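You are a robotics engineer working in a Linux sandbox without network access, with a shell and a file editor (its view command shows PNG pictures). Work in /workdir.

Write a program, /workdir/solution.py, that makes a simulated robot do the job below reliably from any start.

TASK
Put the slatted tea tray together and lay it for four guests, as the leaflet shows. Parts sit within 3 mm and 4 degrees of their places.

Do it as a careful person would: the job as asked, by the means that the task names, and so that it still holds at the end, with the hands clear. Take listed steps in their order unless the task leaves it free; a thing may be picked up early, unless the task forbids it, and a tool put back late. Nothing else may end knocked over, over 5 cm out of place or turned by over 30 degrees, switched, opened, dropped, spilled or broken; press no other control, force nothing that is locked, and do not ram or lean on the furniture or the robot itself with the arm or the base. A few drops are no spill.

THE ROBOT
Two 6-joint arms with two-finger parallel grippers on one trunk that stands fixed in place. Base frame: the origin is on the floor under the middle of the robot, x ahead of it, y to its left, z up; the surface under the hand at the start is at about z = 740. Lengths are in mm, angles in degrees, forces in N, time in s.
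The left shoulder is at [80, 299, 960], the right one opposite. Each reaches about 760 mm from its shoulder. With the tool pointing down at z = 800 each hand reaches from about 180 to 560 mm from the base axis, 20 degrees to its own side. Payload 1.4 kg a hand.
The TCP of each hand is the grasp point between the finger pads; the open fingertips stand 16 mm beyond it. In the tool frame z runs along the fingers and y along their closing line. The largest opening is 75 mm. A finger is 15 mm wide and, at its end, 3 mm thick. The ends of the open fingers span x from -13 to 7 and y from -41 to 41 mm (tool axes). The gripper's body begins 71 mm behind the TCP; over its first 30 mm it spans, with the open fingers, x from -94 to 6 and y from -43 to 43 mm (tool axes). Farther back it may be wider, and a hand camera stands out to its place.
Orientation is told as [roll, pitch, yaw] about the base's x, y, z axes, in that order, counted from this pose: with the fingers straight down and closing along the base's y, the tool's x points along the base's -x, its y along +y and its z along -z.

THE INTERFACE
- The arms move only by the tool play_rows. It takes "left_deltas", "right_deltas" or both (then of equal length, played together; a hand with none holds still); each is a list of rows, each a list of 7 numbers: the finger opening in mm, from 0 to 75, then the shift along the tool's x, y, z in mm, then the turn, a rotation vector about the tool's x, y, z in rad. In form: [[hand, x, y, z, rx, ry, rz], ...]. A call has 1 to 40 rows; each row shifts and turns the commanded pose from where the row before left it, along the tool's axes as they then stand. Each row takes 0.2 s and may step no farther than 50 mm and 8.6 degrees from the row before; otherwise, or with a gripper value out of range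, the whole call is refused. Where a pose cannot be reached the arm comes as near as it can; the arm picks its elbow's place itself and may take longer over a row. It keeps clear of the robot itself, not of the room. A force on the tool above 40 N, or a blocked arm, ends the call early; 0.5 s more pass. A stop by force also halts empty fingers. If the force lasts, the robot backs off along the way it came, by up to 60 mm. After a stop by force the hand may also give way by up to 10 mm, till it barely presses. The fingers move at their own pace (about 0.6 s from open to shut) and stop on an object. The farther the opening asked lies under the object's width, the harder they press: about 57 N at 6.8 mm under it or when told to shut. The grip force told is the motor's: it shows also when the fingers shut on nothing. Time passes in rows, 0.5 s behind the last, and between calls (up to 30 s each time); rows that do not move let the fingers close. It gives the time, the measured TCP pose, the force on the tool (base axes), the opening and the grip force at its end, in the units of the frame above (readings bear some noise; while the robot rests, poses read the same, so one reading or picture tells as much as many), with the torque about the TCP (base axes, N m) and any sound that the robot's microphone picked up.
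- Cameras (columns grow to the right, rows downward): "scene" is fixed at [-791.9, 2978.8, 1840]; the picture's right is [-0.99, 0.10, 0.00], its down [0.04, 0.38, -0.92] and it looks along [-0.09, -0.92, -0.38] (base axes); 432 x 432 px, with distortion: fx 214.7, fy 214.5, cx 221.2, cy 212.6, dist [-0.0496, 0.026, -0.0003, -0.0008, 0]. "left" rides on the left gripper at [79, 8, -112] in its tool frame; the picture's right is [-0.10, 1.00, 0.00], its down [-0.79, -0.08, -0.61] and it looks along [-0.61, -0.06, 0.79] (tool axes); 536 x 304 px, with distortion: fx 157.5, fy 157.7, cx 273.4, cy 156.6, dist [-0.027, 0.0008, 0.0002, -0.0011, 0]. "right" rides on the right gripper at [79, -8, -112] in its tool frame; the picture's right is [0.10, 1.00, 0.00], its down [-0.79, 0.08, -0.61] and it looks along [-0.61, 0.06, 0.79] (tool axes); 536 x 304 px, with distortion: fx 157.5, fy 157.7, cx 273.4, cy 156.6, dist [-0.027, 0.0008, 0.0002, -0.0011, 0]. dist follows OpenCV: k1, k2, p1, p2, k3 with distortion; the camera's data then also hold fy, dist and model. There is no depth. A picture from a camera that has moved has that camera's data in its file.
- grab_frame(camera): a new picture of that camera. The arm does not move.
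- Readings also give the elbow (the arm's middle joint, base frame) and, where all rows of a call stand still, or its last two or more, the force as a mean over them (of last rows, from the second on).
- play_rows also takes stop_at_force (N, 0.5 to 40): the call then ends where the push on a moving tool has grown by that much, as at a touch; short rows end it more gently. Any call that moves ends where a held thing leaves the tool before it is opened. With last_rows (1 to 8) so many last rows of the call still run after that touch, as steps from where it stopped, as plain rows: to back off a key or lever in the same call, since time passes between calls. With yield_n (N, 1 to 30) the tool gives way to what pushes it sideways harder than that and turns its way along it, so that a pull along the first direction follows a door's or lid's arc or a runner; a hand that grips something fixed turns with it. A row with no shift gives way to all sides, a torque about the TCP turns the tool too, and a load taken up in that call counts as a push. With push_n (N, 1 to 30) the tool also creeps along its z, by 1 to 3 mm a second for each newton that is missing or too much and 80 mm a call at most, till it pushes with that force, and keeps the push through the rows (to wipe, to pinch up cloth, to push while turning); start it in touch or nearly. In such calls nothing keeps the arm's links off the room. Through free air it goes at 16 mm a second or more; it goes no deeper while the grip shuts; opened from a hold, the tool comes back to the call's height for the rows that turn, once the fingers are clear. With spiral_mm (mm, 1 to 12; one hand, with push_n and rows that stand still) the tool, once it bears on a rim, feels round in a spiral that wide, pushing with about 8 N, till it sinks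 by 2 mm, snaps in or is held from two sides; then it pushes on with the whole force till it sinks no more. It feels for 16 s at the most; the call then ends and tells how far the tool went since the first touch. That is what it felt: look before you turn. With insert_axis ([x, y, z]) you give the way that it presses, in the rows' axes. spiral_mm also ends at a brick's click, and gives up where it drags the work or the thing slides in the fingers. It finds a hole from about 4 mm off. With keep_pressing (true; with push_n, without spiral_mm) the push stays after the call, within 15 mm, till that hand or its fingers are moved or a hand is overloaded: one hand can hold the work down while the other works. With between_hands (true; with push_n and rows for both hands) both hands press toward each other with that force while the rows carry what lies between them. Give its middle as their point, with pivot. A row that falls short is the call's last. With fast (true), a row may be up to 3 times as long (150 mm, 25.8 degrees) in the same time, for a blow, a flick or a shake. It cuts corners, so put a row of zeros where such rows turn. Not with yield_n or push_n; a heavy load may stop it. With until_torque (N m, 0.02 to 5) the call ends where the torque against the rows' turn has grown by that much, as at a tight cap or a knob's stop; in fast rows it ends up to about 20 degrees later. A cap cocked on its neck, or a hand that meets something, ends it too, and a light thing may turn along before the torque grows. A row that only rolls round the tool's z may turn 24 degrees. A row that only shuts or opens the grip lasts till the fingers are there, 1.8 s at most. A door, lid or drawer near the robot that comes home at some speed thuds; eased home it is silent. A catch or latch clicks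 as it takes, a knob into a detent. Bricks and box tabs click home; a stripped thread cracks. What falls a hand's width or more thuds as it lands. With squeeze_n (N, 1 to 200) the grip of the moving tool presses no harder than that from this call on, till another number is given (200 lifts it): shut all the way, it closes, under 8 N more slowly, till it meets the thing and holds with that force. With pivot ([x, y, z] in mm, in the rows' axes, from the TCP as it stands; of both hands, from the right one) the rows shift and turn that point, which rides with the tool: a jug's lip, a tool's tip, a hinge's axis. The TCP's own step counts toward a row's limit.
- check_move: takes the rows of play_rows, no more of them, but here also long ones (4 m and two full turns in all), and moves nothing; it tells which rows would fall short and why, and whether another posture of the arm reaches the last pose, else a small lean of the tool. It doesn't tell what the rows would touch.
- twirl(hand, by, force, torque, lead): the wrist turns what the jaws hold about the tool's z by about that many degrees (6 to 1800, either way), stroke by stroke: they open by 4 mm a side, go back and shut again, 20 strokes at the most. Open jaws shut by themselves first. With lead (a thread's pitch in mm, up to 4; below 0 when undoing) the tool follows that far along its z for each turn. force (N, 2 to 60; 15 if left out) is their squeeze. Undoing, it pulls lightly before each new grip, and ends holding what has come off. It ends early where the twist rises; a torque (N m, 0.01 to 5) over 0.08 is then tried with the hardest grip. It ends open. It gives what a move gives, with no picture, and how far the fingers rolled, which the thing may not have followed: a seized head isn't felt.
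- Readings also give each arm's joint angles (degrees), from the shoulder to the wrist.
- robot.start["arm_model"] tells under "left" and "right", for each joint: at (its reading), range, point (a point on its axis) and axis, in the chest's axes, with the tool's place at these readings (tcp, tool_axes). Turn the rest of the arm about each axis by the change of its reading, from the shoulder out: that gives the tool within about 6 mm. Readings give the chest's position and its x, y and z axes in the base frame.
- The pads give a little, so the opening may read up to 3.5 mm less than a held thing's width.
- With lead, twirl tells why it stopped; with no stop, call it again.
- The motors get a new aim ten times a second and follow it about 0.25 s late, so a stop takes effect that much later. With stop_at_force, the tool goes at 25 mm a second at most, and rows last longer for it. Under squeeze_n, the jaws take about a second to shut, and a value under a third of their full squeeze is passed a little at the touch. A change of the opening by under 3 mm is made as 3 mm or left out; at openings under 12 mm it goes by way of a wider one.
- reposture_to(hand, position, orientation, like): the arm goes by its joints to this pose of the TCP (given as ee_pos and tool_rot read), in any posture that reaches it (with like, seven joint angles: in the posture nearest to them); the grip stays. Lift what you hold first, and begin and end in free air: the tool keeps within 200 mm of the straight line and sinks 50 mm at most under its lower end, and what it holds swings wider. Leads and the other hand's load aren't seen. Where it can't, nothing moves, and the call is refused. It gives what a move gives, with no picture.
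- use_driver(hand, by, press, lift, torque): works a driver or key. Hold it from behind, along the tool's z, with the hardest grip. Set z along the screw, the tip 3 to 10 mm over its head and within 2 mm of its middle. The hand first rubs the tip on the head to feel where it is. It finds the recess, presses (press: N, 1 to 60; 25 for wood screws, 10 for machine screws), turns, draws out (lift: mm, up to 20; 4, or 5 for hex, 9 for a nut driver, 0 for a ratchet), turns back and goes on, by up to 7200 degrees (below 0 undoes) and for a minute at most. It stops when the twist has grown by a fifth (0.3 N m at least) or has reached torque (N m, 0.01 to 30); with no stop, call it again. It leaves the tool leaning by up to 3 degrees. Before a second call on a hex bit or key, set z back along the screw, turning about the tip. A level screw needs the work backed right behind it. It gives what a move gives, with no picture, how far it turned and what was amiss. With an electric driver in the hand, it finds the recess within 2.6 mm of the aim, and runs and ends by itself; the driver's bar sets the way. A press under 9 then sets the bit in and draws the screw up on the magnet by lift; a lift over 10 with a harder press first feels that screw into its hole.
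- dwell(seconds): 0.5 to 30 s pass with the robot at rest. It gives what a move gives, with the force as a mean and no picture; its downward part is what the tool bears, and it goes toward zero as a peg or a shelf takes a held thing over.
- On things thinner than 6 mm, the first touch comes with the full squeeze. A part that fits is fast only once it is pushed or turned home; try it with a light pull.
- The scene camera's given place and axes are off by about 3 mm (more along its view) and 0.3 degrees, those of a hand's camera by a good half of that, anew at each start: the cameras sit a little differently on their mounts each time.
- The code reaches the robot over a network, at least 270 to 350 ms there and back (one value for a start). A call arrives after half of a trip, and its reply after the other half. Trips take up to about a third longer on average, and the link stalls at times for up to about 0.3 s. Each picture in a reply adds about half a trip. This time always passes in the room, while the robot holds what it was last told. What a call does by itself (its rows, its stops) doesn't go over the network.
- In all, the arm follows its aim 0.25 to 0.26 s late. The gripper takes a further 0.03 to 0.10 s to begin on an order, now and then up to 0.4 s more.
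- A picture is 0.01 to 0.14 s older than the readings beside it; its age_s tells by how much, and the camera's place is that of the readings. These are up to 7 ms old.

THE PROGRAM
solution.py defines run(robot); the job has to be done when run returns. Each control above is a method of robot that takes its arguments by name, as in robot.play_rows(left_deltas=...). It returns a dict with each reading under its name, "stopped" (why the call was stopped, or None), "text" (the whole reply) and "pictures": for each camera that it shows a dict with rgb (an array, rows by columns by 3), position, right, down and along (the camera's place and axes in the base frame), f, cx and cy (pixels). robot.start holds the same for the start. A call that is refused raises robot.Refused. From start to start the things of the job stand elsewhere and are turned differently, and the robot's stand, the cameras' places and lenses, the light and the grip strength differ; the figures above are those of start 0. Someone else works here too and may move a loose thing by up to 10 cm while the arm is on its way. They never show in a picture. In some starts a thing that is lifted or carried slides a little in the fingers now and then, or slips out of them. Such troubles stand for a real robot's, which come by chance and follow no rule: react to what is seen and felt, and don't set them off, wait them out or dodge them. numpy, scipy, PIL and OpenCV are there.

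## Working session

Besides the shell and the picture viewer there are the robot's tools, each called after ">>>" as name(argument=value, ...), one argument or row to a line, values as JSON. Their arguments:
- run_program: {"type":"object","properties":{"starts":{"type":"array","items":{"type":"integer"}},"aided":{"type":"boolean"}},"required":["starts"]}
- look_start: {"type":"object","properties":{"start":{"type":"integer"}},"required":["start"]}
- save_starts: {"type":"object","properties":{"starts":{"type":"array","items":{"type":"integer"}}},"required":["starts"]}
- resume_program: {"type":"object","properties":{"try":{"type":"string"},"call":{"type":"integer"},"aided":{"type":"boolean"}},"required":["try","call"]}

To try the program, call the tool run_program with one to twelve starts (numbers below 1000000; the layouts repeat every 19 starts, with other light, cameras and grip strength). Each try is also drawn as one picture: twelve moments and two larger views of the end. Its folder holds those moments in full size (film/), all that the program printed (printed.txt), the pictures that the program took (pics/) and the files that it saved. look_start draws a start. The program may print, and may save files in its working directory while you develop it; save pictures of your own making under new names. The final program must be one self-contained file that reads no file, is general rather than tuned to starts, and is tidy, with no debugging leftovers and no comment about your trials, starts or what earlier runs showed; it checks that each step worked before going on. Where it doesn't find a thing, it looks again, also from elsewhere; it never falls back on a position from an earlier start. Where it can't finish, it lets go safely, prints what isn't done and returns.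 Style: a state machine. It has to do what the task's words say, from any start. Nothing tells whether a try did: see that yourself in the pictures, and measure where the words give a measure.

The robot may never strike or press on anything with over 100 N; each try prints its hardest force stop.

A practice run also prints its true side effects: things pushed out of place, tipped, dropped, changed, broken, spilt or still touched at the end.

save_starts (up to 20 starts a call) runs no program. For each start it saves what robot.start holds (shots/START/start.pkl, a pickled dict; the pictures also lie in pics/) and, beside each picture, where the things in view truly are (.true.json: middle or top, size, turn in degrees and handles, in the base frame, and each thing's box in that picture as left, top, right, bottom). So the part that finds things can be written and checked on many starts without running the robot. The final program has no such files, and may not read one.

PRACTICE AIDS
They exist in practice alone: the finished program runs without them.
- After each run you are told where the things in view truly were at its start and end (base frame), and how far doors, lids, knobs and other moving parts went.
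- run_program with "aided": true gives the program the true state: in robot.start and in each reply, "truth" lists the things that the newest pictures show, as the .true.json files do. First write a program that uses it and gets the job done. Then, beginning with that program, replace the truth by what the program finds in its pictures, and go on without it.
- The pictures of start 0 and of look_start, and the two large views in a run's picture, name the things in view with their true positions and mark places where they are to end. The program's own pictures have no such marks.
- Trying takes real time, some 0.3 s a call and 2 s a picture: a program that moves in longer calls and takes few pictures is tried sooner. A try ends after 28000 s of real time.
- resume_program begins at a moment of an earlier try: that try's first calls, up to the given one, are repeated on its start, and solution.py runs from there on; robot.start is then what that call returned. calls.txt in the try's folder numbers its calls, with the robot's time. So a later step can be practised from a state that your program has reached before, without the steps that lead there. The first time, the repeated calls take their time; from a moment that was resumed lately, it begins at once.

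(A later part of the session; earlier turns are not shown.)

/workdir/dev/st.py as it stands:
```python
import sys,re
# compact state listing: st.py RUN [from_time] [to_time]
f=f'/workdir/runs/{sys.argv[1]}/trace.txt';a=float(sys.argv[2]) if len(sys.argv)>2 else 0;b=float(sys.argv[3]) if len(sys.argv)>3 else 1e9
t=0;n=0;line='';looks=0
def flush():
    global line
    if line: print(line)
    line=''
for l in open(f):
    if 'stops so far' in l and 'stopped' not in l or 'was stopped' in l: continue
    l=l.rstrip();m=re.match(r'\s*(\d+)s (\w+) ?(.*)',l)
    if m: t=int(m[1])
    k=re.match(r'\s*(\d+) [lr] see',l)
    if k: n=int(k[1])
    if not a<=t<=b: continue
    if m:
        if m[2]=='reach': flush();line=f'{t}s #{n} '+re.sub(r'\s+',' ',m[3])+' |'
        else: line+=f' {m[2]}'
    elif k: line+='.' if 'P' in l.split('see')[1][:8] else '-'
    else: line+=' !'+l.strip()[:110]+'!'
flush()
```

```bash
cd /workdir && python3 dev/st.py 048_start402 | cut -c1-260 | awk 'NR>12' | head -70; grep -n "set_down" -A12 runs/048_start402/trace.txt | sed -n 14,48p | cut -c1-200
```

```text
604s #461 drip pan left fam 0 at [638.2 194.8 740. ] lean 0 tilt 38 to ('table', array([635., 195.])) |. grasp....... carry.. set_aside. recover carry.. set_aside.. check..
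660s #506 drip pan left fam 0 at [635.8 194.2 740. ] lean 0 tilt 38 to ('table', array([635., 195.])) |. grasp... carry.. set_aside. recover carry.. set_aside.. check..
702s #539 drip pan left fam 0 at [636.4 195.4 740. ] lean 0 tilt 38 to ('table', array([635., 195.])) |. grasp....... carry.. set_aside.. recover carry.. set_aside.. check..
761s #587 drip pan left fam 0 at [636.4 194.4 740. ] lean 0 tilt 38 to ('table', array([635., 195.])) |. grasp....... carry.. set_aside. recover carry.. set_aside.. check..
816s #632 drip pan left fam 0 at [637.2 194.3 740. ] lean 0 tilt 38 to ('table', array([635., 195.])) |. grasp........ carry.. set_aside. recover carry.. set_aside. recover carry.. set_aside. recover carry.. set_aside. recover carry.. set_aside. recover carry.
934s #728 drip pan left fam 0 at [637. 194.9 740. ] lean 0 tilt 38 to ('table', array([635., 195.])) |. grasp.. !grasp: the drip pan is not where it was! recover.
948s #739 drip pan left fam 0 at [636.4 195.4 740.1] lean 0 tilt 30 to ('drip pan', array([464.3, 11.7])) |. grasp... carry.. set_down......... check....
1015s #787 drip pan left fam 0 at [466.2 11.1 748.5] lean 0 tilt 0 to ('drip pan', array([464.1, 9.6])) |. grasp.. carry.. set_down................ check..
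1100s #847 slat 1 left fam 0 at [ 222.8 -205.1 740. ] lean 0 tilt 10 to ('slat 1', array([536.7, 77.6])) |. grasp.... carry.. set_down....... check...
1181s #891 slat 2 right fam 0 at [ 328.2 -186.2 739.9] lean 0 tilt 0 to ('table', array([ 305., -165.])) |. grasp.. carry.. set_aside.. check..
1223s #913 slat 2 left fam 0 at [ 305.7 -165. 740. ] lean 0 tilt 20 to ('slat 2', array([509.3, 51. ])) |. grasp..... carry.. set_down....... feel_in......... feel_in......... feel_in. check...
1363s #1009 slat 3 right fam 0 at [ 340.6 -250.4 739.9] lean 0 tilt 0 to ('table', array([ 275., -165.])) |. grasp... carry.. set_aside.. check..
1404s #1034 slat 3 left fam 0 at [ 274.2 -164.6 740. ] lean 0 tilt 10 to ('slat 3', array([480.4, 23.3])) |. confirm.
1428s #1040 slat 3 left fam 0 at [ 223.2 -247.3 740. ] lean 0 tilt 20 to ('slat 3', array([480.2, 23.3])) |. grasp.... carry.. set_down.... check...
1486s #1076 slat 4 right fam 0 at [ 408.6 -287.3 740.1] lean 0 tilt 0 to ('slat 4', array([451.4, -4.1])) |. grasp.... carry.. set_down....... check...
1547s #1121 slat 5 right fam 0 at [ 447.5 -422.9 740.2] lean 0 tilt 10 to ('slat 5', array([422.1, -31.1])) |. grasp... carry.. set_down...... check.....
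1610s #1163 slat 5 right fam 0 at [423.2 -33.1 782.9] lean 5 tilt 5 to ('slat 5', array([422.3, -31.3])) |. grasp.. carry.. set_down... feel_in. check...
1653s #1191 slat 6 right fam 0 at [ 197.3 -126.7 740.2] lean 0 tilt 20 to ('slat 6', array([392.9, -58.7])) |. grasp... carry-. set_down...... feel_in......... check...
1738s #1252 pitcher right fam 0 at [ 393.3 -477. 739.6] lean 0 tilt 10 to ('pitcher', array([446.4, -56.3])) |. grasp..... carry.. set_down....... check....
1809s #1301 pitcher right fam 0 at [446. -57.9 788.4] lean 0 tilt 10 to ('pitcher', array([446.2, -56.3])) |. grasp...... carry.. set_down....... check...
1880s #1351 teapot left fam 2 at [796.3 288.4 739.4] lean 2 tilt 56 to ('table', array([575., 225.])) |. grasp.. carry.. set_aside.... check..
1922s #1379 teapot left fam 0 at [577.5 221.9 740.1] lean 0 tilt 30 to ('teapot', array([533.2, 26.5])) |. grasp.. carry.. set_down............ check....
2004s #1431 pitcher right fam 0 at [444.7 -57.6 788.5] lean 0 tilt 10 to ('pitcher', array([446.2, -55.6])) |. grasp... carry.. set_down....... check..
2062s #1471 teapot left fam 0 at [534.2 26. 788.5] lean 0 tilt 30 to ('teapot', array([533.4, 26.8])) |. grasp.. carry.. set_down............... check..
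2142s #1529 sieve right fam 0 at [ 236.5 -386.4 740.4] lean 0 tilt 0 to ('sieve', array([445.5, -56.2])) |. grasp... carry.. set_down...... check..
2199s #1566 lid left fam 0 at [694.5 347.4 738.8] lean 1 tilt 39 to ('table', array([635., 315.])) |. grasp.. carry.. set_aside.. check..
2231s #1588 lid left fam 0 at [634.1 314.9 740. ] lean 0 tilt 30 to ('lid', array([534., 27.])) |. grasp..... carry.. set_down..................... check..
2337s #1669 cup 1 right fam 0 at [ 517.7 -205.2 739.8] lean 0 tilt 0 to ('table', array([ 305., -105.])) |. grasp.. carry.. set_aside.. check..
2380s #1691 cup 1 left fam 0 at [ 305.1 -106. 740. ] lean 0 tilt 0 to ('cup 1', array([501. , 109.7])) |. grasp..... carry.. set_down..... check..
2448s #1732 cup 2 right fam 0 at [ 581.1 -164.5 739.5] lean 0 tilt 20 to ('cup 2', array([455.7, 66.8])) |. grasp..... carry.. set_down......................... check....
2583s #1828 sieve right fam 0 at [448.2 -57.8 840.7] lean 0 tilt 0 to ('sieve', array([446.6, -56.2])) |. grasp.. carry-. set_down.---. check..
2637s #1859 cup 2 left fam 0 at [459.5 70.3 788.7] lean 0 tilt 0 to ('cup 2', array([456.7, 66.4])) |. grasp.... carry.. set_down.... check..
2687s #1893 cup 3 right fam 0 at [625.4 -86.9 739.6] lean 0 tilt 38 to ('table', array([ 305., -105.])) |. grasp.. carry.. set_aside.-- check..
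2727s #1918 pitcher right fam 0 at [445.2 -55.7 840.3] lean 0 tilt 10 to ('table', array([ 275., -195.])) |. grasp.. carry.. set_aside.. check..
2760s #1939 pitcher right fam 0 at [445.4 -56.9 788.3] lean 0 tilt 10 to ('pitcher', array([446.9, -55.3])) |. grasp.. carry.. set_down.............................. check....
2877s #2036 pitcher right fam 0 at [443.6 -58.1 788.5] lean 0 tilt 10 to ('pitcher', array([446.9, -55.3])) |. grasp..... carry.. set_down........ check..
2934s #2081 sieve right fam 0 at [ 274.9 -195. 740. ] lean 0 tilt 0 to ('sieve', array([446.3, -55.6])) |. grasp.. carry.- set_down-. check..
2982s #2102 cup 3 left fam 0 at [ 309.6 -101.1 740.2] lean 0 tilt 0 to ('cup 3', array([411.6, 24.4])) |. grasp.. carry.. set_down...... check..
3043s #2137 cup 4 right fam 0 at [692.3 -14.4 739.2] lean 0 tilt 58 to ('table', array([ 305., -105.])) |. grasp-- carry-. set_aside.. check-.
3082s #2159 pitcher right fam 0 at [446.4 -54.8 840.2] lean 0 tilt 0 to ('table', array([ 275., -195.])) |. grasp.. carry-. set_aside.. check..
3116s #2180 pitcher right fam 0 at [444.5 -57.5 788.3] lean 0 tilt 10 to ('pitcher', array([446.9, -54.9])) |. grasp.. carry.. set_down... check..
3151s #2204 sieve right fam 0 at [ 276.9 -196.2 740. ] lean 0 tilt 0 to ('sieve', array([446.6, -55.5])) |. grasp.. carry.. set_down.... check..
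3196s #2231 cup 4 left fam 0 at [ 304.6 -104.3 740.2] lean 0 tilt 0 to ('cup 4', array([366.6, -18.1])) |. grasp.... carry.. set_down..... check.. give_up finish !The tray is laid.! !SUMMARY troubles 20 states 456 mem 201 [('drip pan', 3), ('slat 5', 2), ('pit
--
452:   971s set_down 
453-    755 l see  4  P0.80   est [ 2.1 -2.3 39.8] yaw -0.2 lean 0.6 TRUE [-1.4 -1.4 38.7] yaw 0.0 tilt 1 inhand [ 0.6 -0.   3.1 -0.4  0.1 -0.1]
454-    758 l see  4  P0.82   est [ 0.7  0.4 43.3] yaw -0.1 lean 0.2 TRUE [-2.8  1.4 41.7] yaw 0.0 tilt 0 inhand [ 0.6 -0.1  3.1 -0.4  0.1 -0.1]
455-    760 l see  5F P1.00   est [ 1.5 -2.2 13.5] yaw 0.3 lean 1.4 TRUE [-2.8 -2.8 12.7] yaw 0.0 tilt 1 inhand [ 0.7 -0.1  3.1 -0.2  0.1 -0.1]
456-    763 l see  4F P1.00   est [ 1.   4.1 26.6] yaw -0.1 lean 0.9 TRUE [-2.8  2.8 25.7] yaw 0.0 tilt 1 inhand [ 0.7 -0.1  3.1 -0.1  0.2 -0.1]
457-    766 l see  5F P1.00   est [ 0.9 -0.7 21.4] yaw 0.1 lean 0.1 TRUE [-3.5 -2.1 20.7] yaw 0.0 tilt 0 inhand [ 0.7 -0.1  3.1 -0.   0.1 -0. ]
458-    769 l see  5F P1.00   est [ 0.7  0.8 23.1] yaw 0.1 lean 0.1 TRUE [-3.5 -0.7 22.7] yaw 0.0 tilt 0 inhand [ 0.7 -0.1  3.1  0.1  0.2  0.1]
459-    772 l see  5F P1.00   est [ 1.7  1.5 18.8] yaw 0.0 lean 0.6 TRUE [-2.8  0.  17.7] yaw 0.0 tilt 1 inhand [ 0.7 -0.1  3.1  0.1  0.2  0.2]
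460-    775 l see  5F P1.00   est [ 1.2  2.6 16.8] yaw -0.1 lean 0.3 TRUE [-2.8  1.4 15.7] yaw 0.0 tilt 1 inhand [ 0.7 -0.1  3.1  0.2  0.2  0.2]
461-    777 l see  5F P1.00   est [1.2 0.9 1. ] yaw -0.2 lean 0.5 TRUE [-2.8  0.   0.7] yaw 0.0 tilt 1 inhand [ 0.7 -0.2  3.1  0.4  0.5  0.1]
462-  1004s check width 14.6
463-    781 l see  6F P1.00   est [-1.4  0.5  0.1] yaw -0.1 lean 0.0 TRUE [-2.8  0.  -0.3] yaw 0.0 tilt 0 M[464.2  12.3 760.8] L0 T[476.0, 23.0, 760.0] 45.0 0
464-    783 l see  6F P1.00   est [-2.4  0.4  0.1] yaw -0.1 lean 0.1 TRUE [-2.8  0.  -0.3] yaw 0.0 tilt 0 M[464.6  12.5 760.8] L0 T[476.0, 23.0, 760.0] 45.0 0
--
475:  1041s set_down 
476-    801 l see  7F P1.00   est [ 2.4 -1.6 42. ] yaw -0.1 lean 0.4 TRUE [ 0.7 -2.1 41.7] yaw 0.0 tilt 0 inhand [ 0.4 -0.1  3.7 -0.   0.6  0. ]
477-    804 l see  7F P1.00   est [ 0.5  1.5 43.9] yaw -0.1 lean 0.4 TRUE [-0.7  0.7 42.7] yaw 0.0 tilt 0 inhand [ 0.4 -0.1  3.7 -0.   0.6  0. ]
478-    806 l see  7F P1.00   est [ 0.4 -1.3 15.7] yaw 0.0 lean 0.4 TRUE [-1.4 -1.4 15.7] yaw 0.0 tilt 0 inhand [ 0.4 -0.1  3.8 -0.   0.6  0. ]
479-    809 l see  7F P1.00   est [-0.3  2.1 19.6] yaw 0.1 lean 0.3 TRUE [-1.4  1.4 18.7] yaw 0.0 tilt 0 inhand [ 0.4 -0.1  3.7  0.   0.6 -0. ]
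480-    812 l see  7F P1.00   est [-0.6  1.3 19.3] yaw 0.1 lean 0.5 TRUE [-2.1  0.7 18.7] yaw 0.0 tilt 1 inhand [ 0.5 -0.1  3.7  0.   0.6 -0. ]
481-    815 l see  7F P1.00   est [-0.5  1.3 19. ] yaw 0.1 lean 0.2 TRUE [-2.1  0.7 18.7] yaw 0.0 tilt 0 inhand [ 0.5 -0.1  3.7  0.   0.6 -0. ]
482-    818 l see  7F P1.00   est [ 0.2 -2.  17.1] yaw -0.1 lean 0.2 TRUE [-1.4 -2.8 16.7] yaw 0.0 tilt 0 inhand [ 0.5 -0.1  3.7 -0.   0.6 -0. ]
483-    821 l see  7F P1.00   est [-0.6  5.1 25.3] yaw -0.0 lean 0.9 TRUE [-2.1  4.9 24.7] yaw 0.0 tilt 1 inhand [ 0.5 -0.1  3.7  0.   0.6 -0. ]
484-    823 l see  7F P1.00   est [-0.5  1.9  0.4] yaw -0.0 lean 0.4 TRUE [-2.8  1.4 -0.3] yaw 0.0 tilt 0 inhand [ 0.5 -0.   3.7 -0.2  1.  -0. ]
485-    825 l see  7F P1.00   est [-0.7 -0.8 22.2] yaw 0.1 lean 0.5 TRUE [-2.1 -0.7 21.7] yaw 0.0 tilt 0 inhand [ 0.5 -0.   3.8 -0.2  1.2 -0.1]
486-    827 l see  7F P1.00   est [-1.9  1.1 18.3] yaw 0.1 lean 0.7 TRUE [-3.5  0.7 17.7] yaw 0.0 tilt 1 inhand [ 0.5 -0.   3.7 -0.2  1.2 -0.1]
487-    830 l see  7F P1.00   est [-0.9  1.7 23. ] yaw 0.1 lean 0.6 TRUE [-2.8  1.4 22.7] yaw 0.0 tilt 1 inhand [ 0.5 -0.   3.7 -0.1  1.2 -0.1]
--
505:  1135s set_down 
506-    866 l see  8F P0.78   est [ 1.5 -2.9 11.9] yaw 0.1 lean 0.8 TRUE [ 1.  -2.8 12. ] yaw 0.0 tilt 1 inhand [ 1.8 -0.1  2.2  0.  -0.   0.2]
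507-    869 l see  9F P0.86   est [-1.7  0.8 17.3] yaw 0.1 lean 0.3 TRUE [-2.5  0.7 18. ] yaw 0.0 tilt 0 inhand [ 1.8 -0.1  2.2  0.  -0.   0.2]
508-    872 l see  9F P0.86   est [-1.5  1.5 17.6] yaw -0.1 lean 0.5 TRUE [-1.8  1.4 18. ] yaw 0.0 tilt 1 inhand [ 1.8 -0.1  2.2 -0.  -0.   0.2]
509-    875 l see  9F P0.86   est [-1.9  2.2 18.1] yaw 0.1 lean 0.4 TRUE [-2.5  2.1 19. ] yaw 0.0 tilt 0 inhand [ 1.8 -0.1  2.3 -0.   0.   0.2]
510-    878 l see  9F P0.86   est [-1.3  0.9 17.9] yaw 0.1 lean 0.2 TRUE [-1.8  1.4 19. ] yaw 0.0 tilt 0 inhand [ 1.8 -0.1  2.3 -0.   0.1  0.2]
```

```bash
cd /workdir && cat src/e_world.py
```

```text
# ------------------------------------------------------------------------------------------------------------- world

SEATED = np.array([0, 0, 0.2, 0.15, 0.15, 0])
LOOSE = np.array([6, 6, 2.5, 4, 4, 6.0])
SCALE_DOUBT = 0.008
KIT_RADIUS = 780.0
LEAFLET_HEIGHT, LEAFLET_SLOPE, LEAFLET_MARGIN = 270.0, 2.0, 18.0
MAP_CORNER, MAP_SIZE, CELL, GRID = np.array([0.0, -1100.0]), np.array([1100, 2200]), 10, 2


def cells_under(points, size):
    return tuple(np.moveaxis(((points[..., :2] - MAP_CORNER) / size).astype(int).clip(0, MAP_SIZE // size - 1), -1, 0))


def relief(parts):
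    """A fine map of how high the table and these parts on it stand."""
    heights = np.full(MAP_SIZE // GRID, TABLE, np.float32)
    for part in parts:
        if not isinstance(part.parent, Hand):
            points = apply(part.pose, part.shape.skin if lean(part.pose) < 30 else part.shape.surface)
            np.maximum.at(heights, cells_under(points, GRID), points[:, 2])
    return heights


def differ(shape, A, B, shift, angle):
    """Whether two poses of a shape lie more than a shift or an angle apart."""
    change = inverse(A) @ B
    return length(change[:3, 3]) > shift or max(lean(change), abs(heading(change)) if shape.period else 0) > angle


def carry_over(T):
    """Turns a small motion of a frame into that of a frame which sits at T in it."""
    back = T[:3, :3].T
    return np.block([[back, -np.radians(back @ np.cross(np.eye(3), T[:3, 3]))], [np.zeros((3, 3)), back]])


class Part:
    """A part lies on the table (no parent), sits on another part, or is in a hand."""

    def __init__(self, shape, slot):
        self.shape, self.slot = shape, slot
        self.parent, self.local = None, None
        self.hits = self.misses = 0
        self.in_view = self.covered = self.cramped = False

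    @property
    def pose(self):
        if self.local is None:
            raise Trouble(f"it is not known where the {self.shape.name} is")
        return self.local if self.parent is None else self.parent.pose @ self.local

    @property
    def middle(self):
        return apply(self.pose, self.shape.middle[None])[0]

    @property
    def resting(self):
        """The pose, upright unless the part clearly leans."""
        return upright(self.pose) if lean(self.pose) < 6 else self.pose

    @property
    def stands_on_table(self):
        return self.parent is None and abs(self.local[2, 3] - TABLE) < 2 and lean(self.local) < 2

    @property
    def astray(self):
        """Whether the part leans, or lies on something other than the table."""
        return self.pose[2, 3] > TABLE + 5 or lean(self.pose) > 6

    @property
    def fallen(self):
        return lean(self.pose) > 45

    @property
    def lost(self):
        return self.local is None or self.misses >= 1


class World:
    """A Kalman filter over the arms' errors and the parts' poses, and a map of where the table is bare."""

    def __init__(self, hands):
        n = len(ARM_ERRORS)
        self.hands = hands
        for i, hand in enumerate(hands):
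            hand.slot, hand.parent = slice(n * i, n * i + n), None
        shapes = [shape for shape in SHAPES for _ in range(shape.count)]
        self.parts = [Part(shape, slice(2 * n + 6 * i, 2 * n + 6 * i + 6)) for i, shape in enumerate(shapes)]
        self.covariance = np.diag(np.r_[ARM_ERRORS, ARM_ERRORS, np.zeros(6 * len(shapes))] ** 2)
        self.frame = self.parts[0]
        cells = (np.moveaxis(np.indices(MAP_SIZE // CELL), 0, -1) + 0.5) * CELL + MAP_CORNER
        self.cells = np.dstack([cells, np.full(cells.shape[:2], TABLE)])
        self.bare, self.white = np.zeros((2, *cells.shape[:2]), int)
        self.occupied = np.zeros(cells.shape[:2], bool)

    def of(self, shape):
        return [part for part in self.parts if part.shape is shape]

    def known(self):
        return [part for part in self.parts if part.local is not None]

    def load_on(self, base):
        """The lid or sieve that sits on a vessel, if there is one."""
        return next((part for part in self.known() if part.parent is base and not part.lost), None)

    def is_capped(self, base):
        """Whether a lid or sieve, on a vessel or just over it, hides its best edges."""
        return any(isinstance(base.shape, part.shape.covers) and length(part.middle - base.middle) < 90 and not part.lost
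                   for part in self.known() if part.shape is not SLAT)

    def among_kit(self, points):
        """Which points are near enough to the frame not to belong to other work on the table."""
        if self.frame.lost or self.frame.hits < 2:
            return np.ones(points.shape[:-1], bool)
        return length((points - self.frame.middle)[..., :2]) < KIT_RADIUS

    # ---- the filter

    def motion(self, thing):
        """How a part or a hand moves, in its own axes, per unit of the filter's state."""
        J = np.zeros((6, len(self.covariance)))
        if isinstance(thing, Hand):
            J[:, thing.slot] = thing.sensitivity()
        elif thing is not None:
            J = carry_over(thing.local) @ self.motion(thing.parent)
            J[:, thing.slot] += np.eye(6)
        return J

    def relative_motion(self, parts, hand):
        back, own = inverse(hand.pose), self.motion(hand)
        return np.vstack([self.motion(part) - carry_over(back @ part.pose) @ own for part in parts])

    def blur(self, part, spread):
        """Add doubt to a part's pose: in its own axes or, while it is held, in those of the tool."""
        A = carry_over(part.local if isinstance(part.parent, Hand) else np.eye(4)) * spread
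        self.covariance[part.slot, part.slot] += A @ A.T

    def forget(self, part, axes, spread):
        rows = np.arange(part.slot.start, part.slot.stop)[axes]
        self.covariance[rows, :] = self.covariance[:, rows] = 0
        self.covariance[rows, rows] = np.square(spread)

    def attach(self, part, parent):
        """Let a part move with another parent from now on."""
        local = part.pose if parent is None else inverse(parent.pose) @ part.pose
        change = np.eye(len(self.covariance))
        change[part.slot] = self.motion(part) - carry_over(local) @ self.motion(parent)
        self.covariance = change @ self.covariance @ change.T
        part.parent, part.local = parent, local

    def seat(self, part, height):
        """Take it that a part stands upright at this height over its parent."""
        part.local = flat(*part.local[:2, 3], height, heading(part.local))
        self.forget(part, [2, 3, 4], SEATED[2:5])

    def drop(self, part):
        """Take it that a part has fallen, and lies somewhere under where it was."""
        part.parent, part.local, part.misses = None, flat(*part.pose[:2, 3], TABLE, heading(part.pose)), 1
        self.forget(part, np.arange(6), SEATED + (15, 15, 0, 0, 0, 10))

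    def age(self, hand):
        """An arm's wandering error fades and renews itself as the arm moves."""
        if hand.travelled:
            kept, rows = np.exp(-0.03 - hand.travelled / 40), np.arange(hand.slot.start, hand.slot.stop)[WANDER]
            self.covariance[rows, :] *= kept
            self.covariance[:, rows] *= kept
            self.covariance[rows, rows] += (1 - kept ** 2) * ARM_ERRORS[WANDER] ** 2
            hand.errors[WANDER] *= kept
            hand.travelled = 0.0

    def absorb(self, hand, pairs):
        """Update the filter by sightings of parts."""
        parts, n = [part for part, _ in pairs], 6 * len(pairs)
        information, pull = np.zeros((n, n)), np.zeros(n)
        for i, (part, s) in enumerate(pairs):
            ray, own = np.r_[s.eye, 0, 0, 0], slice(6 * i, 6 * i + 6)
            bias = np.diag(np.r_[[length(s.eye) / 900] * 3, [min(1.0, 20 / max(part.shape.half))] * 3] ** 2)
            damping = np.linalg.inv(np.eye(6) + s.information @ (bias + np.outer(ray, ray) * SCALE_DOUBT ** 2))
            information[own, own], pull[own] = damping @ s.information, damping @ s.pull
        x = np.zeros(len(self.covariance))
        for _ in range(3):
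            A, back = self.relative_motion(parts, hand), inverse(hand.camera)
            miss = np.concatenate([difference(s.seen, back @ part.pose) for part, s in pairs])
            gain = self.covariance @ A.T @ np.linalg.inv(np.eye(n) + information @ A @ self.covariance @ A.T)
            step = gain @ (pull + information @ (A @ x - miss)) - x
            x += step
            for other in self.hands:
                other.errors += step[other.slot]
            for part in self.known():
                part.local = part.local @ nudge(step[part.slot])
        self.covariance -= gain @ information @ A @ self.covariance
        self.covariance = (self.covariance + self.covariance.T) / 2

    # ---- looking

    def look(self, hand, shot=None, fallen=None):
        """Take a picture, follow the known parts in it, and search it for the lost ones, but for a kind that may have fallen over."""
        picture = hand.picture(shot)
        self.age(hand)
        for part in self.known():
            part.in_view = False
            self.blur(part, (0.3, 0.1, 0.3, 0.25, 0.5, 0.25) if part.parent is hand else (0.04, 0.04, 0, 0, 0, 0.03))
        self.track(hand, picture, fallen)
        self.weed()
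        for shapes in ((SLAT, PAN, FRAME), (TEAPOT, PITCHER, SIEVE, CUP, LID)):
            self.search(hand, picture, [shape for shape in shapes if shape is not fallen])
        self.map_table(hand, picture)
        picture.camera = hand.camera
        return picture

    def scene(self, hand, but=()):
        back = inverse(hand.camera)
        return [(part.shape, back @ part.pose) for part in self.known() if part not in but and not part.lost]

    def fit(self, hand, picture, parts, extra=0.0):
        A, back = self.relative_motion(parts, hand), inverse(hand.camera)
        covariance = A @ self.covariance @ A.T + np.diag(np.resize(SEATED * 2 + 0.25 + extra, len(A)) ** 2)
        return align(picture, [(part.shape, back @ part.pose) for part in parts], covariance, self.scene(hand, parts))

    def track(self, hand, picture, fallen):
        back = inverse(hand.camera)
        middles = {part: (back @ part.pose)[:3, 3] for part in self.known()
                   if not part.covered and not (part.lost and part.shape is fallen and part.parent is None)}
        parts = [part for part, at in middles.items() if length(at) < 330 + 5 * max(part.shape.half) and length(at) < 750
                 and at[2] > 0.3 * length(at) - max(part.shape.half)]
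        if not parts:
            return
        pairs = list(zip(parts, self.fit(hand, picture, parts)))
        if self.frame in parts and self.refit_frame(hand, picture, dict(pairs)[self.frame]):
            pairs = list(zip(parts, self.fit(hand, picture, parts)))
        good = [(part, s) for part, s in pairs if s.good and (not part.lost or s.share > 0.3 and s.agreement > 0.72)]
        if good:
            self.absorb(hand, good)
        for part, s in pairs:
            if (part, s) not in good and s.amount > 10 and s.share > 0.25:
                spread = LOOSE * (1, 1, 0, 0, 0, 1) if part.stands_on_table else LOOSE
                wide, = self.fit(hand, picture, [part], spread)
                if wide.good and wide.support > 0.5 and wide.agreement > 0.75 and (wide.share > 0.45 or part.parent is hand):
                    self.blur(part, spread)
                    self.absorb(hand, [(part, wide)])
                    good.append((part, wide))
                elif s.agreement > 0.7 and not part.lost:
                    self.absorb(hand, [(part, s)])
                    good.append((part, s))
                elif s.share > 0.4 and s.amount > 14 and part.parent is not hand:
                    self.count_miss(part, s)
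            if part.parent is hand and part not in dict(good):
                good += self.find_in_hand(hand, picture, part)
        for part, s in good:
            part.hits, part.misses, part.in_view, part.sighting = part.hits + 1, 0, True, s
            if isinstance(part.parent, Part):
                part.parent.misses = 0

    def refit_frame(self, hand, picture, s):
        """The frame's edges run close side by side, so a poor fit may have taken one for another. Returns whether it had."""
        if s.good and s.amount > 30 and s.agreement < 0.85:
            wide, = self.fit(hand, picture, [self.frame], LOOSE * (0.6, 0.6, 1, 0.2, 0.2, 0.3))
            if wide.good and wide.agreement > max(0.85, s.agreement + 0.1):
                self.blur(self.frame, (1, 1, 0, 0, 0, 0.3))
                self.absorb(hand, [(self.frame, wide)])
                return True
        return False

    def count_miss(self, part, s):
        """A picture that should show a part does not. Outlines are faint in flat views, and a part that has been put in
        its place is not given up at once."""
        steepness = s.eye[2] / length(s.eye)
        faint = s.inside > (0.5 if part.fallen else 0.35 if steepness < 0.42 else 1) or self.is_capped(part) and s.agreement > 0.25
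        if steepness > (0.5 if part.parent else 0.3) and not faint:
            part.misses += 0.5 if part.parent else 1

    def weed(self):
        """Give up parts that are far from the kit and, of two that have come to follow the same thing, the less seen."""
        for part in self.known():
            if part.parent is None and not self.among_kit(part.middle):
                part.local, part.in_view = None, False
        for a, b in permutations(self.parts, 2):
            if a.shape is b.shape and not a.lost and b.local is not None and b.parent is None:
                if length(a.middle - b.middle) < 9 and (a.parent or a.hits >= b.hits):
                    b.local, b.in_view = None, False

    def compare(self, hand, picture, part, options, spread=LOOSE / 2):
        """Sightings of a part at some poses in the tool's axes, and a score for each."""
        others, covariance = self.scene(hand, [part]), np.diag(spread) ** 2
        tries = [align(picture, [(part.shape, inverse(hand.mount) @ option)], covariance, others)[0] for option in options]
        return tries, np.array([s.good * (s.agreement + 0.3 * s.support) * s.amount / (s.amount + 3) for s in tries])

    def find_in_hand(self, hand, picture, part, options=None):
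        """Try other poses for a held part: by default, those after a slide in the fingers and a swing between them."""
        if options is None:
            down = -hand.pose[2, :3]
            options = [pose(slide * down) @ pose((0, 0, 8), turn(1, swing)) @ flat(0, 0, -8) @ part.local
                       for slide in np.arange(0, 0.7 * part.shape.height + 1, 8) for swing in range(-45, 46, 15)]
        tries, scores = self.compare(hand, picture, part, options, LOOSE / 1.5)
        s = tries[scores.argmax()]
        if scores.max() < 0.8:
            return []
        part.local = hand.mount @ s.seen
        self.blur(part, LOOSE)
        self.absorb(hand, [(part, s)])
        return [(part, s)]

    def check_heading(self, hand, picture, part):
< truncated lines 305-320 >
...])
            for colour, mask in masks.items():
                if colour in (COLOUR[shape.contrast], "wood") or shape is SLAT:
                    picture.paint(mask, apply(seen, solid), int(shape is not SLAT or colour in ("yellow", "wood")))
        return {colour: cv2.dilate(mask, np.ones((7, 7), np.uint8)) > 0 for colour, mask in masks.items()}

    def guesses(self, hand, picture, shape, patch):
        """Poses at which a shape might make a patch; an oblong's y axis points away from the robot."""
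        camera = hand.camera
        rays = picture.rays(cv2.convexHull(cv2.findNonZero(patch))[:, 0]) @ camera[:3, :3].T
        for level in self.levels(shape, camera[:3, 3], rays.mean(0)) if rays[:, 2].max() < -0.2 else ():
            ground = camera[:3, 3] + rays * (level + shape.waist - camera[2, 3]) / rays[:, 2:]
            (x, y), sides, angle = cv2.minAreaRect(ground[:, :2].astype(np.float32))
            short, long = np.array(sorted(sides)) / 2 / sorted(shape.half)
            if not (0.45 < long < 2.6 and 0.5 < short < 2.0) or length(np.array([x, y]) - camera[:2, 3]) > 620:
                continue
            if shape.period == 180:
                yaws = [(angle + 90 * ((sides[0] > sides[1]) != (shape.half[0] > shape.half[1]))) % 180 - 180]
            else:
                yaws = np.arange(0, 360, 30) if shape.period else [0.0]
                depth = cv2.distanceTransform(np.pad(patch, 1), cv2.DIST_L2, 5)[1:-1, 1:-1]
                ray = camera[:3, :3] @ picture.rays(np.argwhere(depth > 0.8 * depth.max()).mean(0)[None, ::-1])[0]
                x, y, _ = camera[:3, 3] + ray * (level + shape.waist - camera[2, 3]) / ray[2]
            yield from (flat(x, y, level, yaw) for yaw in yaws)

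    def levels(self, shape, eye, ray):
        """The heights at which a part seen along this ray may stand."""
        if shape is not FRAME and self.frame.local is not None:
            spot = apply(inverse(self.frame.pose), (eye + ray * (TABLE + FRAME.height + shape.waist - eye[2]) / ray[2])[None])[0]
            if (np.abs(spot[:2]) < np.array(FRAME.half) + 10).all():
                return TABLE, TABLE + FRAME.floor + 1, TABLE + FRAME.ledge_top, TABLE + FRAME.height
        return TABLE,

    def candidates(self, hand, picture, shape, expected):
        """Sightings of an upright shape in the patches of its colour that no known part accounts for, with score and level."""
        colour = COLOUR[shape.contrast]
        mask = (picture.colours[colour] & ~expected[colour] & (picture.blind == 0)).astype(np.uint8)
        mask = cv2.morphologyEx(cv2.morphologyEx(mask, cv2.MORPH_CLOSE, np.ones((2, 2))), cv2.MORPH_OPEN, np.ones((3, 3)))
        guesses = [guess for patch in pieces(mask) for guess in self.guesses(hand, picture, shape, patch)]
        guesses += [raised(base.pose, base.shape.height - shape.plug) for base in self.known()
                    if shape in (SIEVE, LID) and base.in_view and isinstance(base.shape, shape.covers)]
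        back, others, own = inverse(hand.camera), self.scene(hand), self.motion(hand)
        for guess in guesses:
            A = carry_over(inverse(hand.pose) @ guess) @ own
            doubt = np.sqrt(np.diag(A @ self.covariance @ A.T)).clip(0, 15)
            spread = np.r_[9, 9, doubt[2] + 0.5, doubt[3:5] + 0.3, 4 if shape.period == 180 else 12]
            s, = align(picture, [(shape, back @ guess)], np.diag(spread) ** 2, others)
            if s.good and s.share > 0.55 and s.agreement > 0.72 and s.inside > 0.55 and s.outside < 0.35:
                yield s.agreement + 0.1 * s.share, s, guess[2, 3]

    def search(self, hand, picture, shapes):
        shapes = [shape for shape in shapes if any(part.lost and part.parent is not hand for part in self.of(shape))]
        if not shapes:
            return
        expected, pairs = self.expected(hand, picture), []
        found = [candidate for shape in shapes for candidate in self.candidates(hand, picture, shape, expected)]
        for _, s, level in sorted(found, key=lambda candidate: -candidate[0]):
            at = hand.camera @ s.fitted
            gaps = {part: length(part.middle - apply(at, s.shape.middle[None])[0]) for part in self.known()}
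            free = [part for part in self.of(s.shape) if part.lost and part.parent is not hand
                    and (part.parent is None or gaps.get(part, 0) < 100)]
            rivals = [part for part, gap in gaps.items() if gap < (12 if s.shape is SLAT else 27) and not part.lost
                      and (part.shape is s.shape or part.shape.period != 180)]
            if not free or rivals or not self.among_kit(at[:3, 3]) or any(s.overlaps(other) for _, other in pairs):
                continue
            part = min(free, key=lambda p: gaps.get(p, 150))
            part.parent, part.local = None, flat(*at[:2, 3], level, heading(at))
            self.forget(part, np.arange(6), SEATED + (60, 60, 0, 0, 0, 15) if level == TABLE else LOOSE * (10, 10, 2, 1, 1, 2))
            part.hits, part.misses, part.in_view, part.sighting = 1, 0, True, s
            pairs.append((part, s))
        if pairs:
            self.absorb(hand, pairs)

    def locate(self, part, hand, pictures):
        """Find a lost part, however it lies, in some pictures; failing that, keep the best clue to where it is."""
        if not part.lost or part is self.frame:
            return
        evidence = Evidence(self, part.shape, pictures)
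        clues = evidence.clues()
        if not len(clues):
            return
        merit, T = evidence.best_pose(clues)
        if merit < 0.8:
            part.parent, part.local = None, flat(*clues[0, :2], TABLE)
            return
        if part.shape is not SLAT and abs(T[2, 2]) > 0.95:
            T = T @ pose(part.shape.middle) @ nudge(np.r_[0, 0, 0, np.degrees(np.cross(UP, T[2, :3]) * T[2, 2])]) @ pose(-part.shape.middle)
        part.parent, part.local, part.hits, part.misses = hand, inverse(hand.pose) @ T, len(pictures), 0
        self.forget(part, np.arange(6), 2.5 * np.r_[1, 1, 1, part.shape.wobble])
        self.attach(part, None)
        if not part.astray:
            self.seat(part, TABLE)

    def map_table(self, hand, picture):
        """Count, for each cell of the table, how often it showed bare wood or something white and unknown."""
        for part in self.known():
            if part.in_view and part.hits > 1 and part.parent is None:
                self.occupied[cells_under(apply(part.pose, part.shape.skin[::9]), CELL)] = True
        if sum(part.in_view for part in self.known()) < 3:
            return
        Q = apply(inverse(hand.camera), self.cells.reshape(-1, 3))
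        pixels = picture.project(Q)
        clear = picture.shows(Q) & (length(Q) < min(800, 3.3 * (hand.camera[2, 3] - TABLE)))
        clear &= ~picture.lookup(self.expected(hand, picture)["wood"], pixels)
        wood = cv2.erode(cv2.medianBlur(picture.colours["wood"].astype(np.uint8), 5), np.ones((3, 3))) > 0
        self.bare += (clear & picture.lookup(wood, pixels)).reshape(self.bare.shape)
        self.white += (clear & picture.lookup(picture.pale, pixels)).reshape(self.bare.shape)

    def leaflet(self, margin):
        """How high the leaflet may stand over each cell: it is white, stands behind the frame and leans back."""
        spots = apply(inverse(self.frame.pose), self.cells) if self.frame.local is not None else 0 * self.cells
        white = (spots[..., 1] > 200) & (self.white > self.bare) & (cv2.dilate(self.occupied.astype(np.uint8), np.ones((3, 3))) == 0)
        for operation, size in ((cv2.MORPH_OPEN, 3), (cv2.MORPH_CLOSE, 7), (cv2.MORPH_OPEN, 9)):
            white = cv2.morphologyEx(white.astype(np.uint8), operation, np.ones((size, size)))
        near = (white > 0) & (np.abs(spots[..., 0]) < 350)
        if not near.any():
            return white * np.float32(LEAFLET_HEIGHT)
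        depths = [spots @ turn(2, angle)[:, 1] for angle in range(-30, 31, 2)]
        depth = max((depth - depth[near].min() for depth in depths), key=lambda depth: np.exp(-depth[near] / 20).sum())
        rise = np.where(depth > -15, LEAFLET_SLOPE * np.maximum(depth + margin, 0), np.inf)
        return (cv2.dilate(white, np.ones((3, 3))) * np.minimum(rise, LEAFLET_HEIGHT)).astype(np.float32)

    def table(self):
        return cv2.morphologyEx(((self.bare > self.white) | self.occupied).astype(np.uint8), cv2.MORPH_CLOSE, np.ones((3, 3))) > 0

    def work_area(self):
        """The cells of bare table among the places where parts have been seen."""
        hull = np.zeros(self.bare.shape, np.uint8)
        cv2.fillConvexPoly(hull, cv2.convexHull(np.argwhere(self.occupied)[:, ::-1].astype(np.int32)), 1)
        return (cv2.dilate(hull, np.ones((11, 11))) > 0) & self.table()


class Evidence:
    """What some pictures of the table say together about where a missing part lies, at whatever lean."""

    def __init__(self, world, shape, pictures):
        self.shape, self.parts = shape, [part for part in world.known() if not part.lost]
        self.heights, self.table, self.rng = relief(self.parts), world.table() & world.among_kit(world.cells), np.random.default_rng(0)
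        self.views = [(picture, *self.votes(picture)) for picture in pictures]
        self.body = shape.surface[:100]

    def votes(self, picture):
        """For each pixel: whether it speaks for the part or against it, and how far off the known things are."""
        colour = COLOUR[self.shape.contrast]
        depths = np.full((2, *picture.blind.shape), 9999, np.float32)
        for part in self.parts:
            Q = apply(inverse(picture.camera) @ part.pose, np.vstack([part.shape.skin, part.shape.surface]))
            Q = Q[Q[:, 2] > 20]
            column, row = np.clip(picture.project(Q).round(), 0, picture.size - 1).astype(int).T
            np.minimum.at(depths[int(COLOUR[part.shape.contrast] == colour)], (row, column), length(Q))
        unlike, alike = cv2.erode(depths[0], np.ones((3, 3))), cv2.erode(depths[1], np.ones((5, 5)))
        votes = np.where(picture.colours[colour], alike >= unlike, -1) * (picture.blind == 0)
        return np.pad(cv2.blur(votes.astype(np.float32), (3, 3))[1:-1, 1:-1], 1), np.minimum(unlike, alike)

    def at(self, points):
        """The votes for some points; the background beyond the table has none to give."""
        total = -2.0 * len(self.views) * (points[..., 2] < self.heights[cells_under(points, GRID)] - 2)
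        for picture, votes, depths in self.views:
            eye, Q = picture.camera[:3, 3], apply(inverse(picture.camera), points)
            pixels = picture.project(Q)
            ground = eye + (points - eye) * (eye[2] - TABLE) / np.maximum(eye[2] - points[..., 2:], 1)
            seen = (Q[..., 2] > 20) & (length(Q) < picture.lookup(depths, pixels) + 5)
            total += seen * np.minimum(picture.lookup(votes, pixels), self.table[cells_under(ground, CELL)])
        return total

    def clues(self):
        """The points in space that most pictures speak for, the best one first."""
        points = [np.zeros((1, 3))]
        for picture, votes, _ in self.views:
            rays = picture.rays(self.rng.permutation(np.argwhere(votes > 0.6))[:3000, ::-1]) @ picture.camera[:3, :3].T
            rays = rays[rays[:, 2] < -0.4]
            drops = TABLE + self.rng.uniform(0, 120, (12, len(rays), 1)) - picture.camera[2, 3]
            points.append((picture.camera[:3, 3] + rays * drops / rays[:, 2:]).reshape(-1, 3))
        points = np.vstack(points)
        votes = self.at(points)
        return points[np.argsort(-votes)[:min(300, (votes > max(0.7, 0.6 * votes.max())).sum())]]

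    def scores(self, T):
        points = apply(T, self.shape.extremes), apply(T, self.body)
        gap = np.minimum(*((p[..., 2] - self.heights[cells_under(p, GRID)]).min(-1) for p in points))
        return self.at(points[1]).mean(-1) - 0.04 * np.abs(gap) - 9 * (lean(T) > self.shape.most_lean)

    def rough_poses(self, clues, at_rest):
        """Unlike poses in which the part takes in the clues, lies on something and keeps out of what is seen to be empty:
        either as it would rest on a level top, or at any lean."""
        yaw, roll = self.rng.uniform(0, 360, (2, 4000))
        leans = self.rng.choice(self.shape.rests, 4000) if at_rest else self.rng.uniform(0, self.shape.most_lean, 4000)
        R, middle = turn(2, yaw) @ turn(0, leans) @ turn(2, roll), pose(self.shape.middle)
        T = pose(self.rng.choice(clues, len(R)) - (R @ self.rng.choice(self.body, len(R))[..., None])[..., 0], R)
        order = np.argsort(-self.scores(T))
        T = T[np.concatenate([order[leans[order] // 45 == band][:12] for band in range(5)])]
        for spread in np.geomspace(6, 1, 16):
            steps = self.rng.normal(0, spread, (len(T), 16, 6)) * (self.rng.random((len(T), 16, 6)) < 0.5)
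            steps[:, 0] = 0
            steps[..., 3:] = steps[..., 5:] * T[:, None, 2, :3] * self.shape.wobble[2] if at_rest else steps[..., 3:] * self.shape.wobble
            tries = T[:, None] @ middle @ nudge(steps.reshape(-1, 6)).reshape(-1, 16, 4, 4) @ inverse(middle)
            scores = self.scores(tries)
            T, scores = tries[np.arange(len(T)), scores.argmax(1)], scores.max(1)
        chosen = []
        for i in np.argsort(-scores):
            if scores[i] > max(0.4 * scores.max(), 0) and all(differ(self.shape, T[i], other, 10, 18) for other in chosen):
                chosen.append(T[i])
        return chosen[:9]

    def best_pose(self, clues):
        """The pose of most merit; a lip or a spout hardly shows in the rough poses, so it is tried all round."""
        def best(poses):
            return max(map(self.refined, poses), key=lambda fit: fit[0], default=(0, None))

        merit, T = best(self.rough_poses(clues, True) + self.rough_poses(clues, False))
        return best(T @ flat(0, 0, 0, np.arange(0, 360, 20))) if merit and self.shape.period == 360 else (merit, T)

    def refined(self, T):
        """The pose near by whose outline best fits all pictures, and its merit, which is less where it looks unsteady."""
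        for spread in (3.0, 1.5, 0.7):
            doubt = np.diag(spread * np.r_[1, 1, 1, self.shape.wobble]) ** 2
            information, pull, found, amount = np.linalg.inv(doubt), np.zeros(6), 0.0, 15.0
            for picture, _, _ in self.views:
                back = inverse(picture.camera)
                s, = align(picture, [(self.shape, back @ T)], doubt, [(part.shape, back @ part.pose) for part in self.parts])
                information += s.information
                pull += s.pull + s.information @ difference(back @ T, s.seen)
                found, amount = found + s.agreement * s.amount, amount + s.amount
            T = T @ nudge(np.linalg.solve(information, pull))
        unsteady = min(18, *np.abs(lean(T) - self.shape.rests))
        return found / amount + 0.4 * self.scores(T) / len(self.views) - 0.006 * unsteady, T
```

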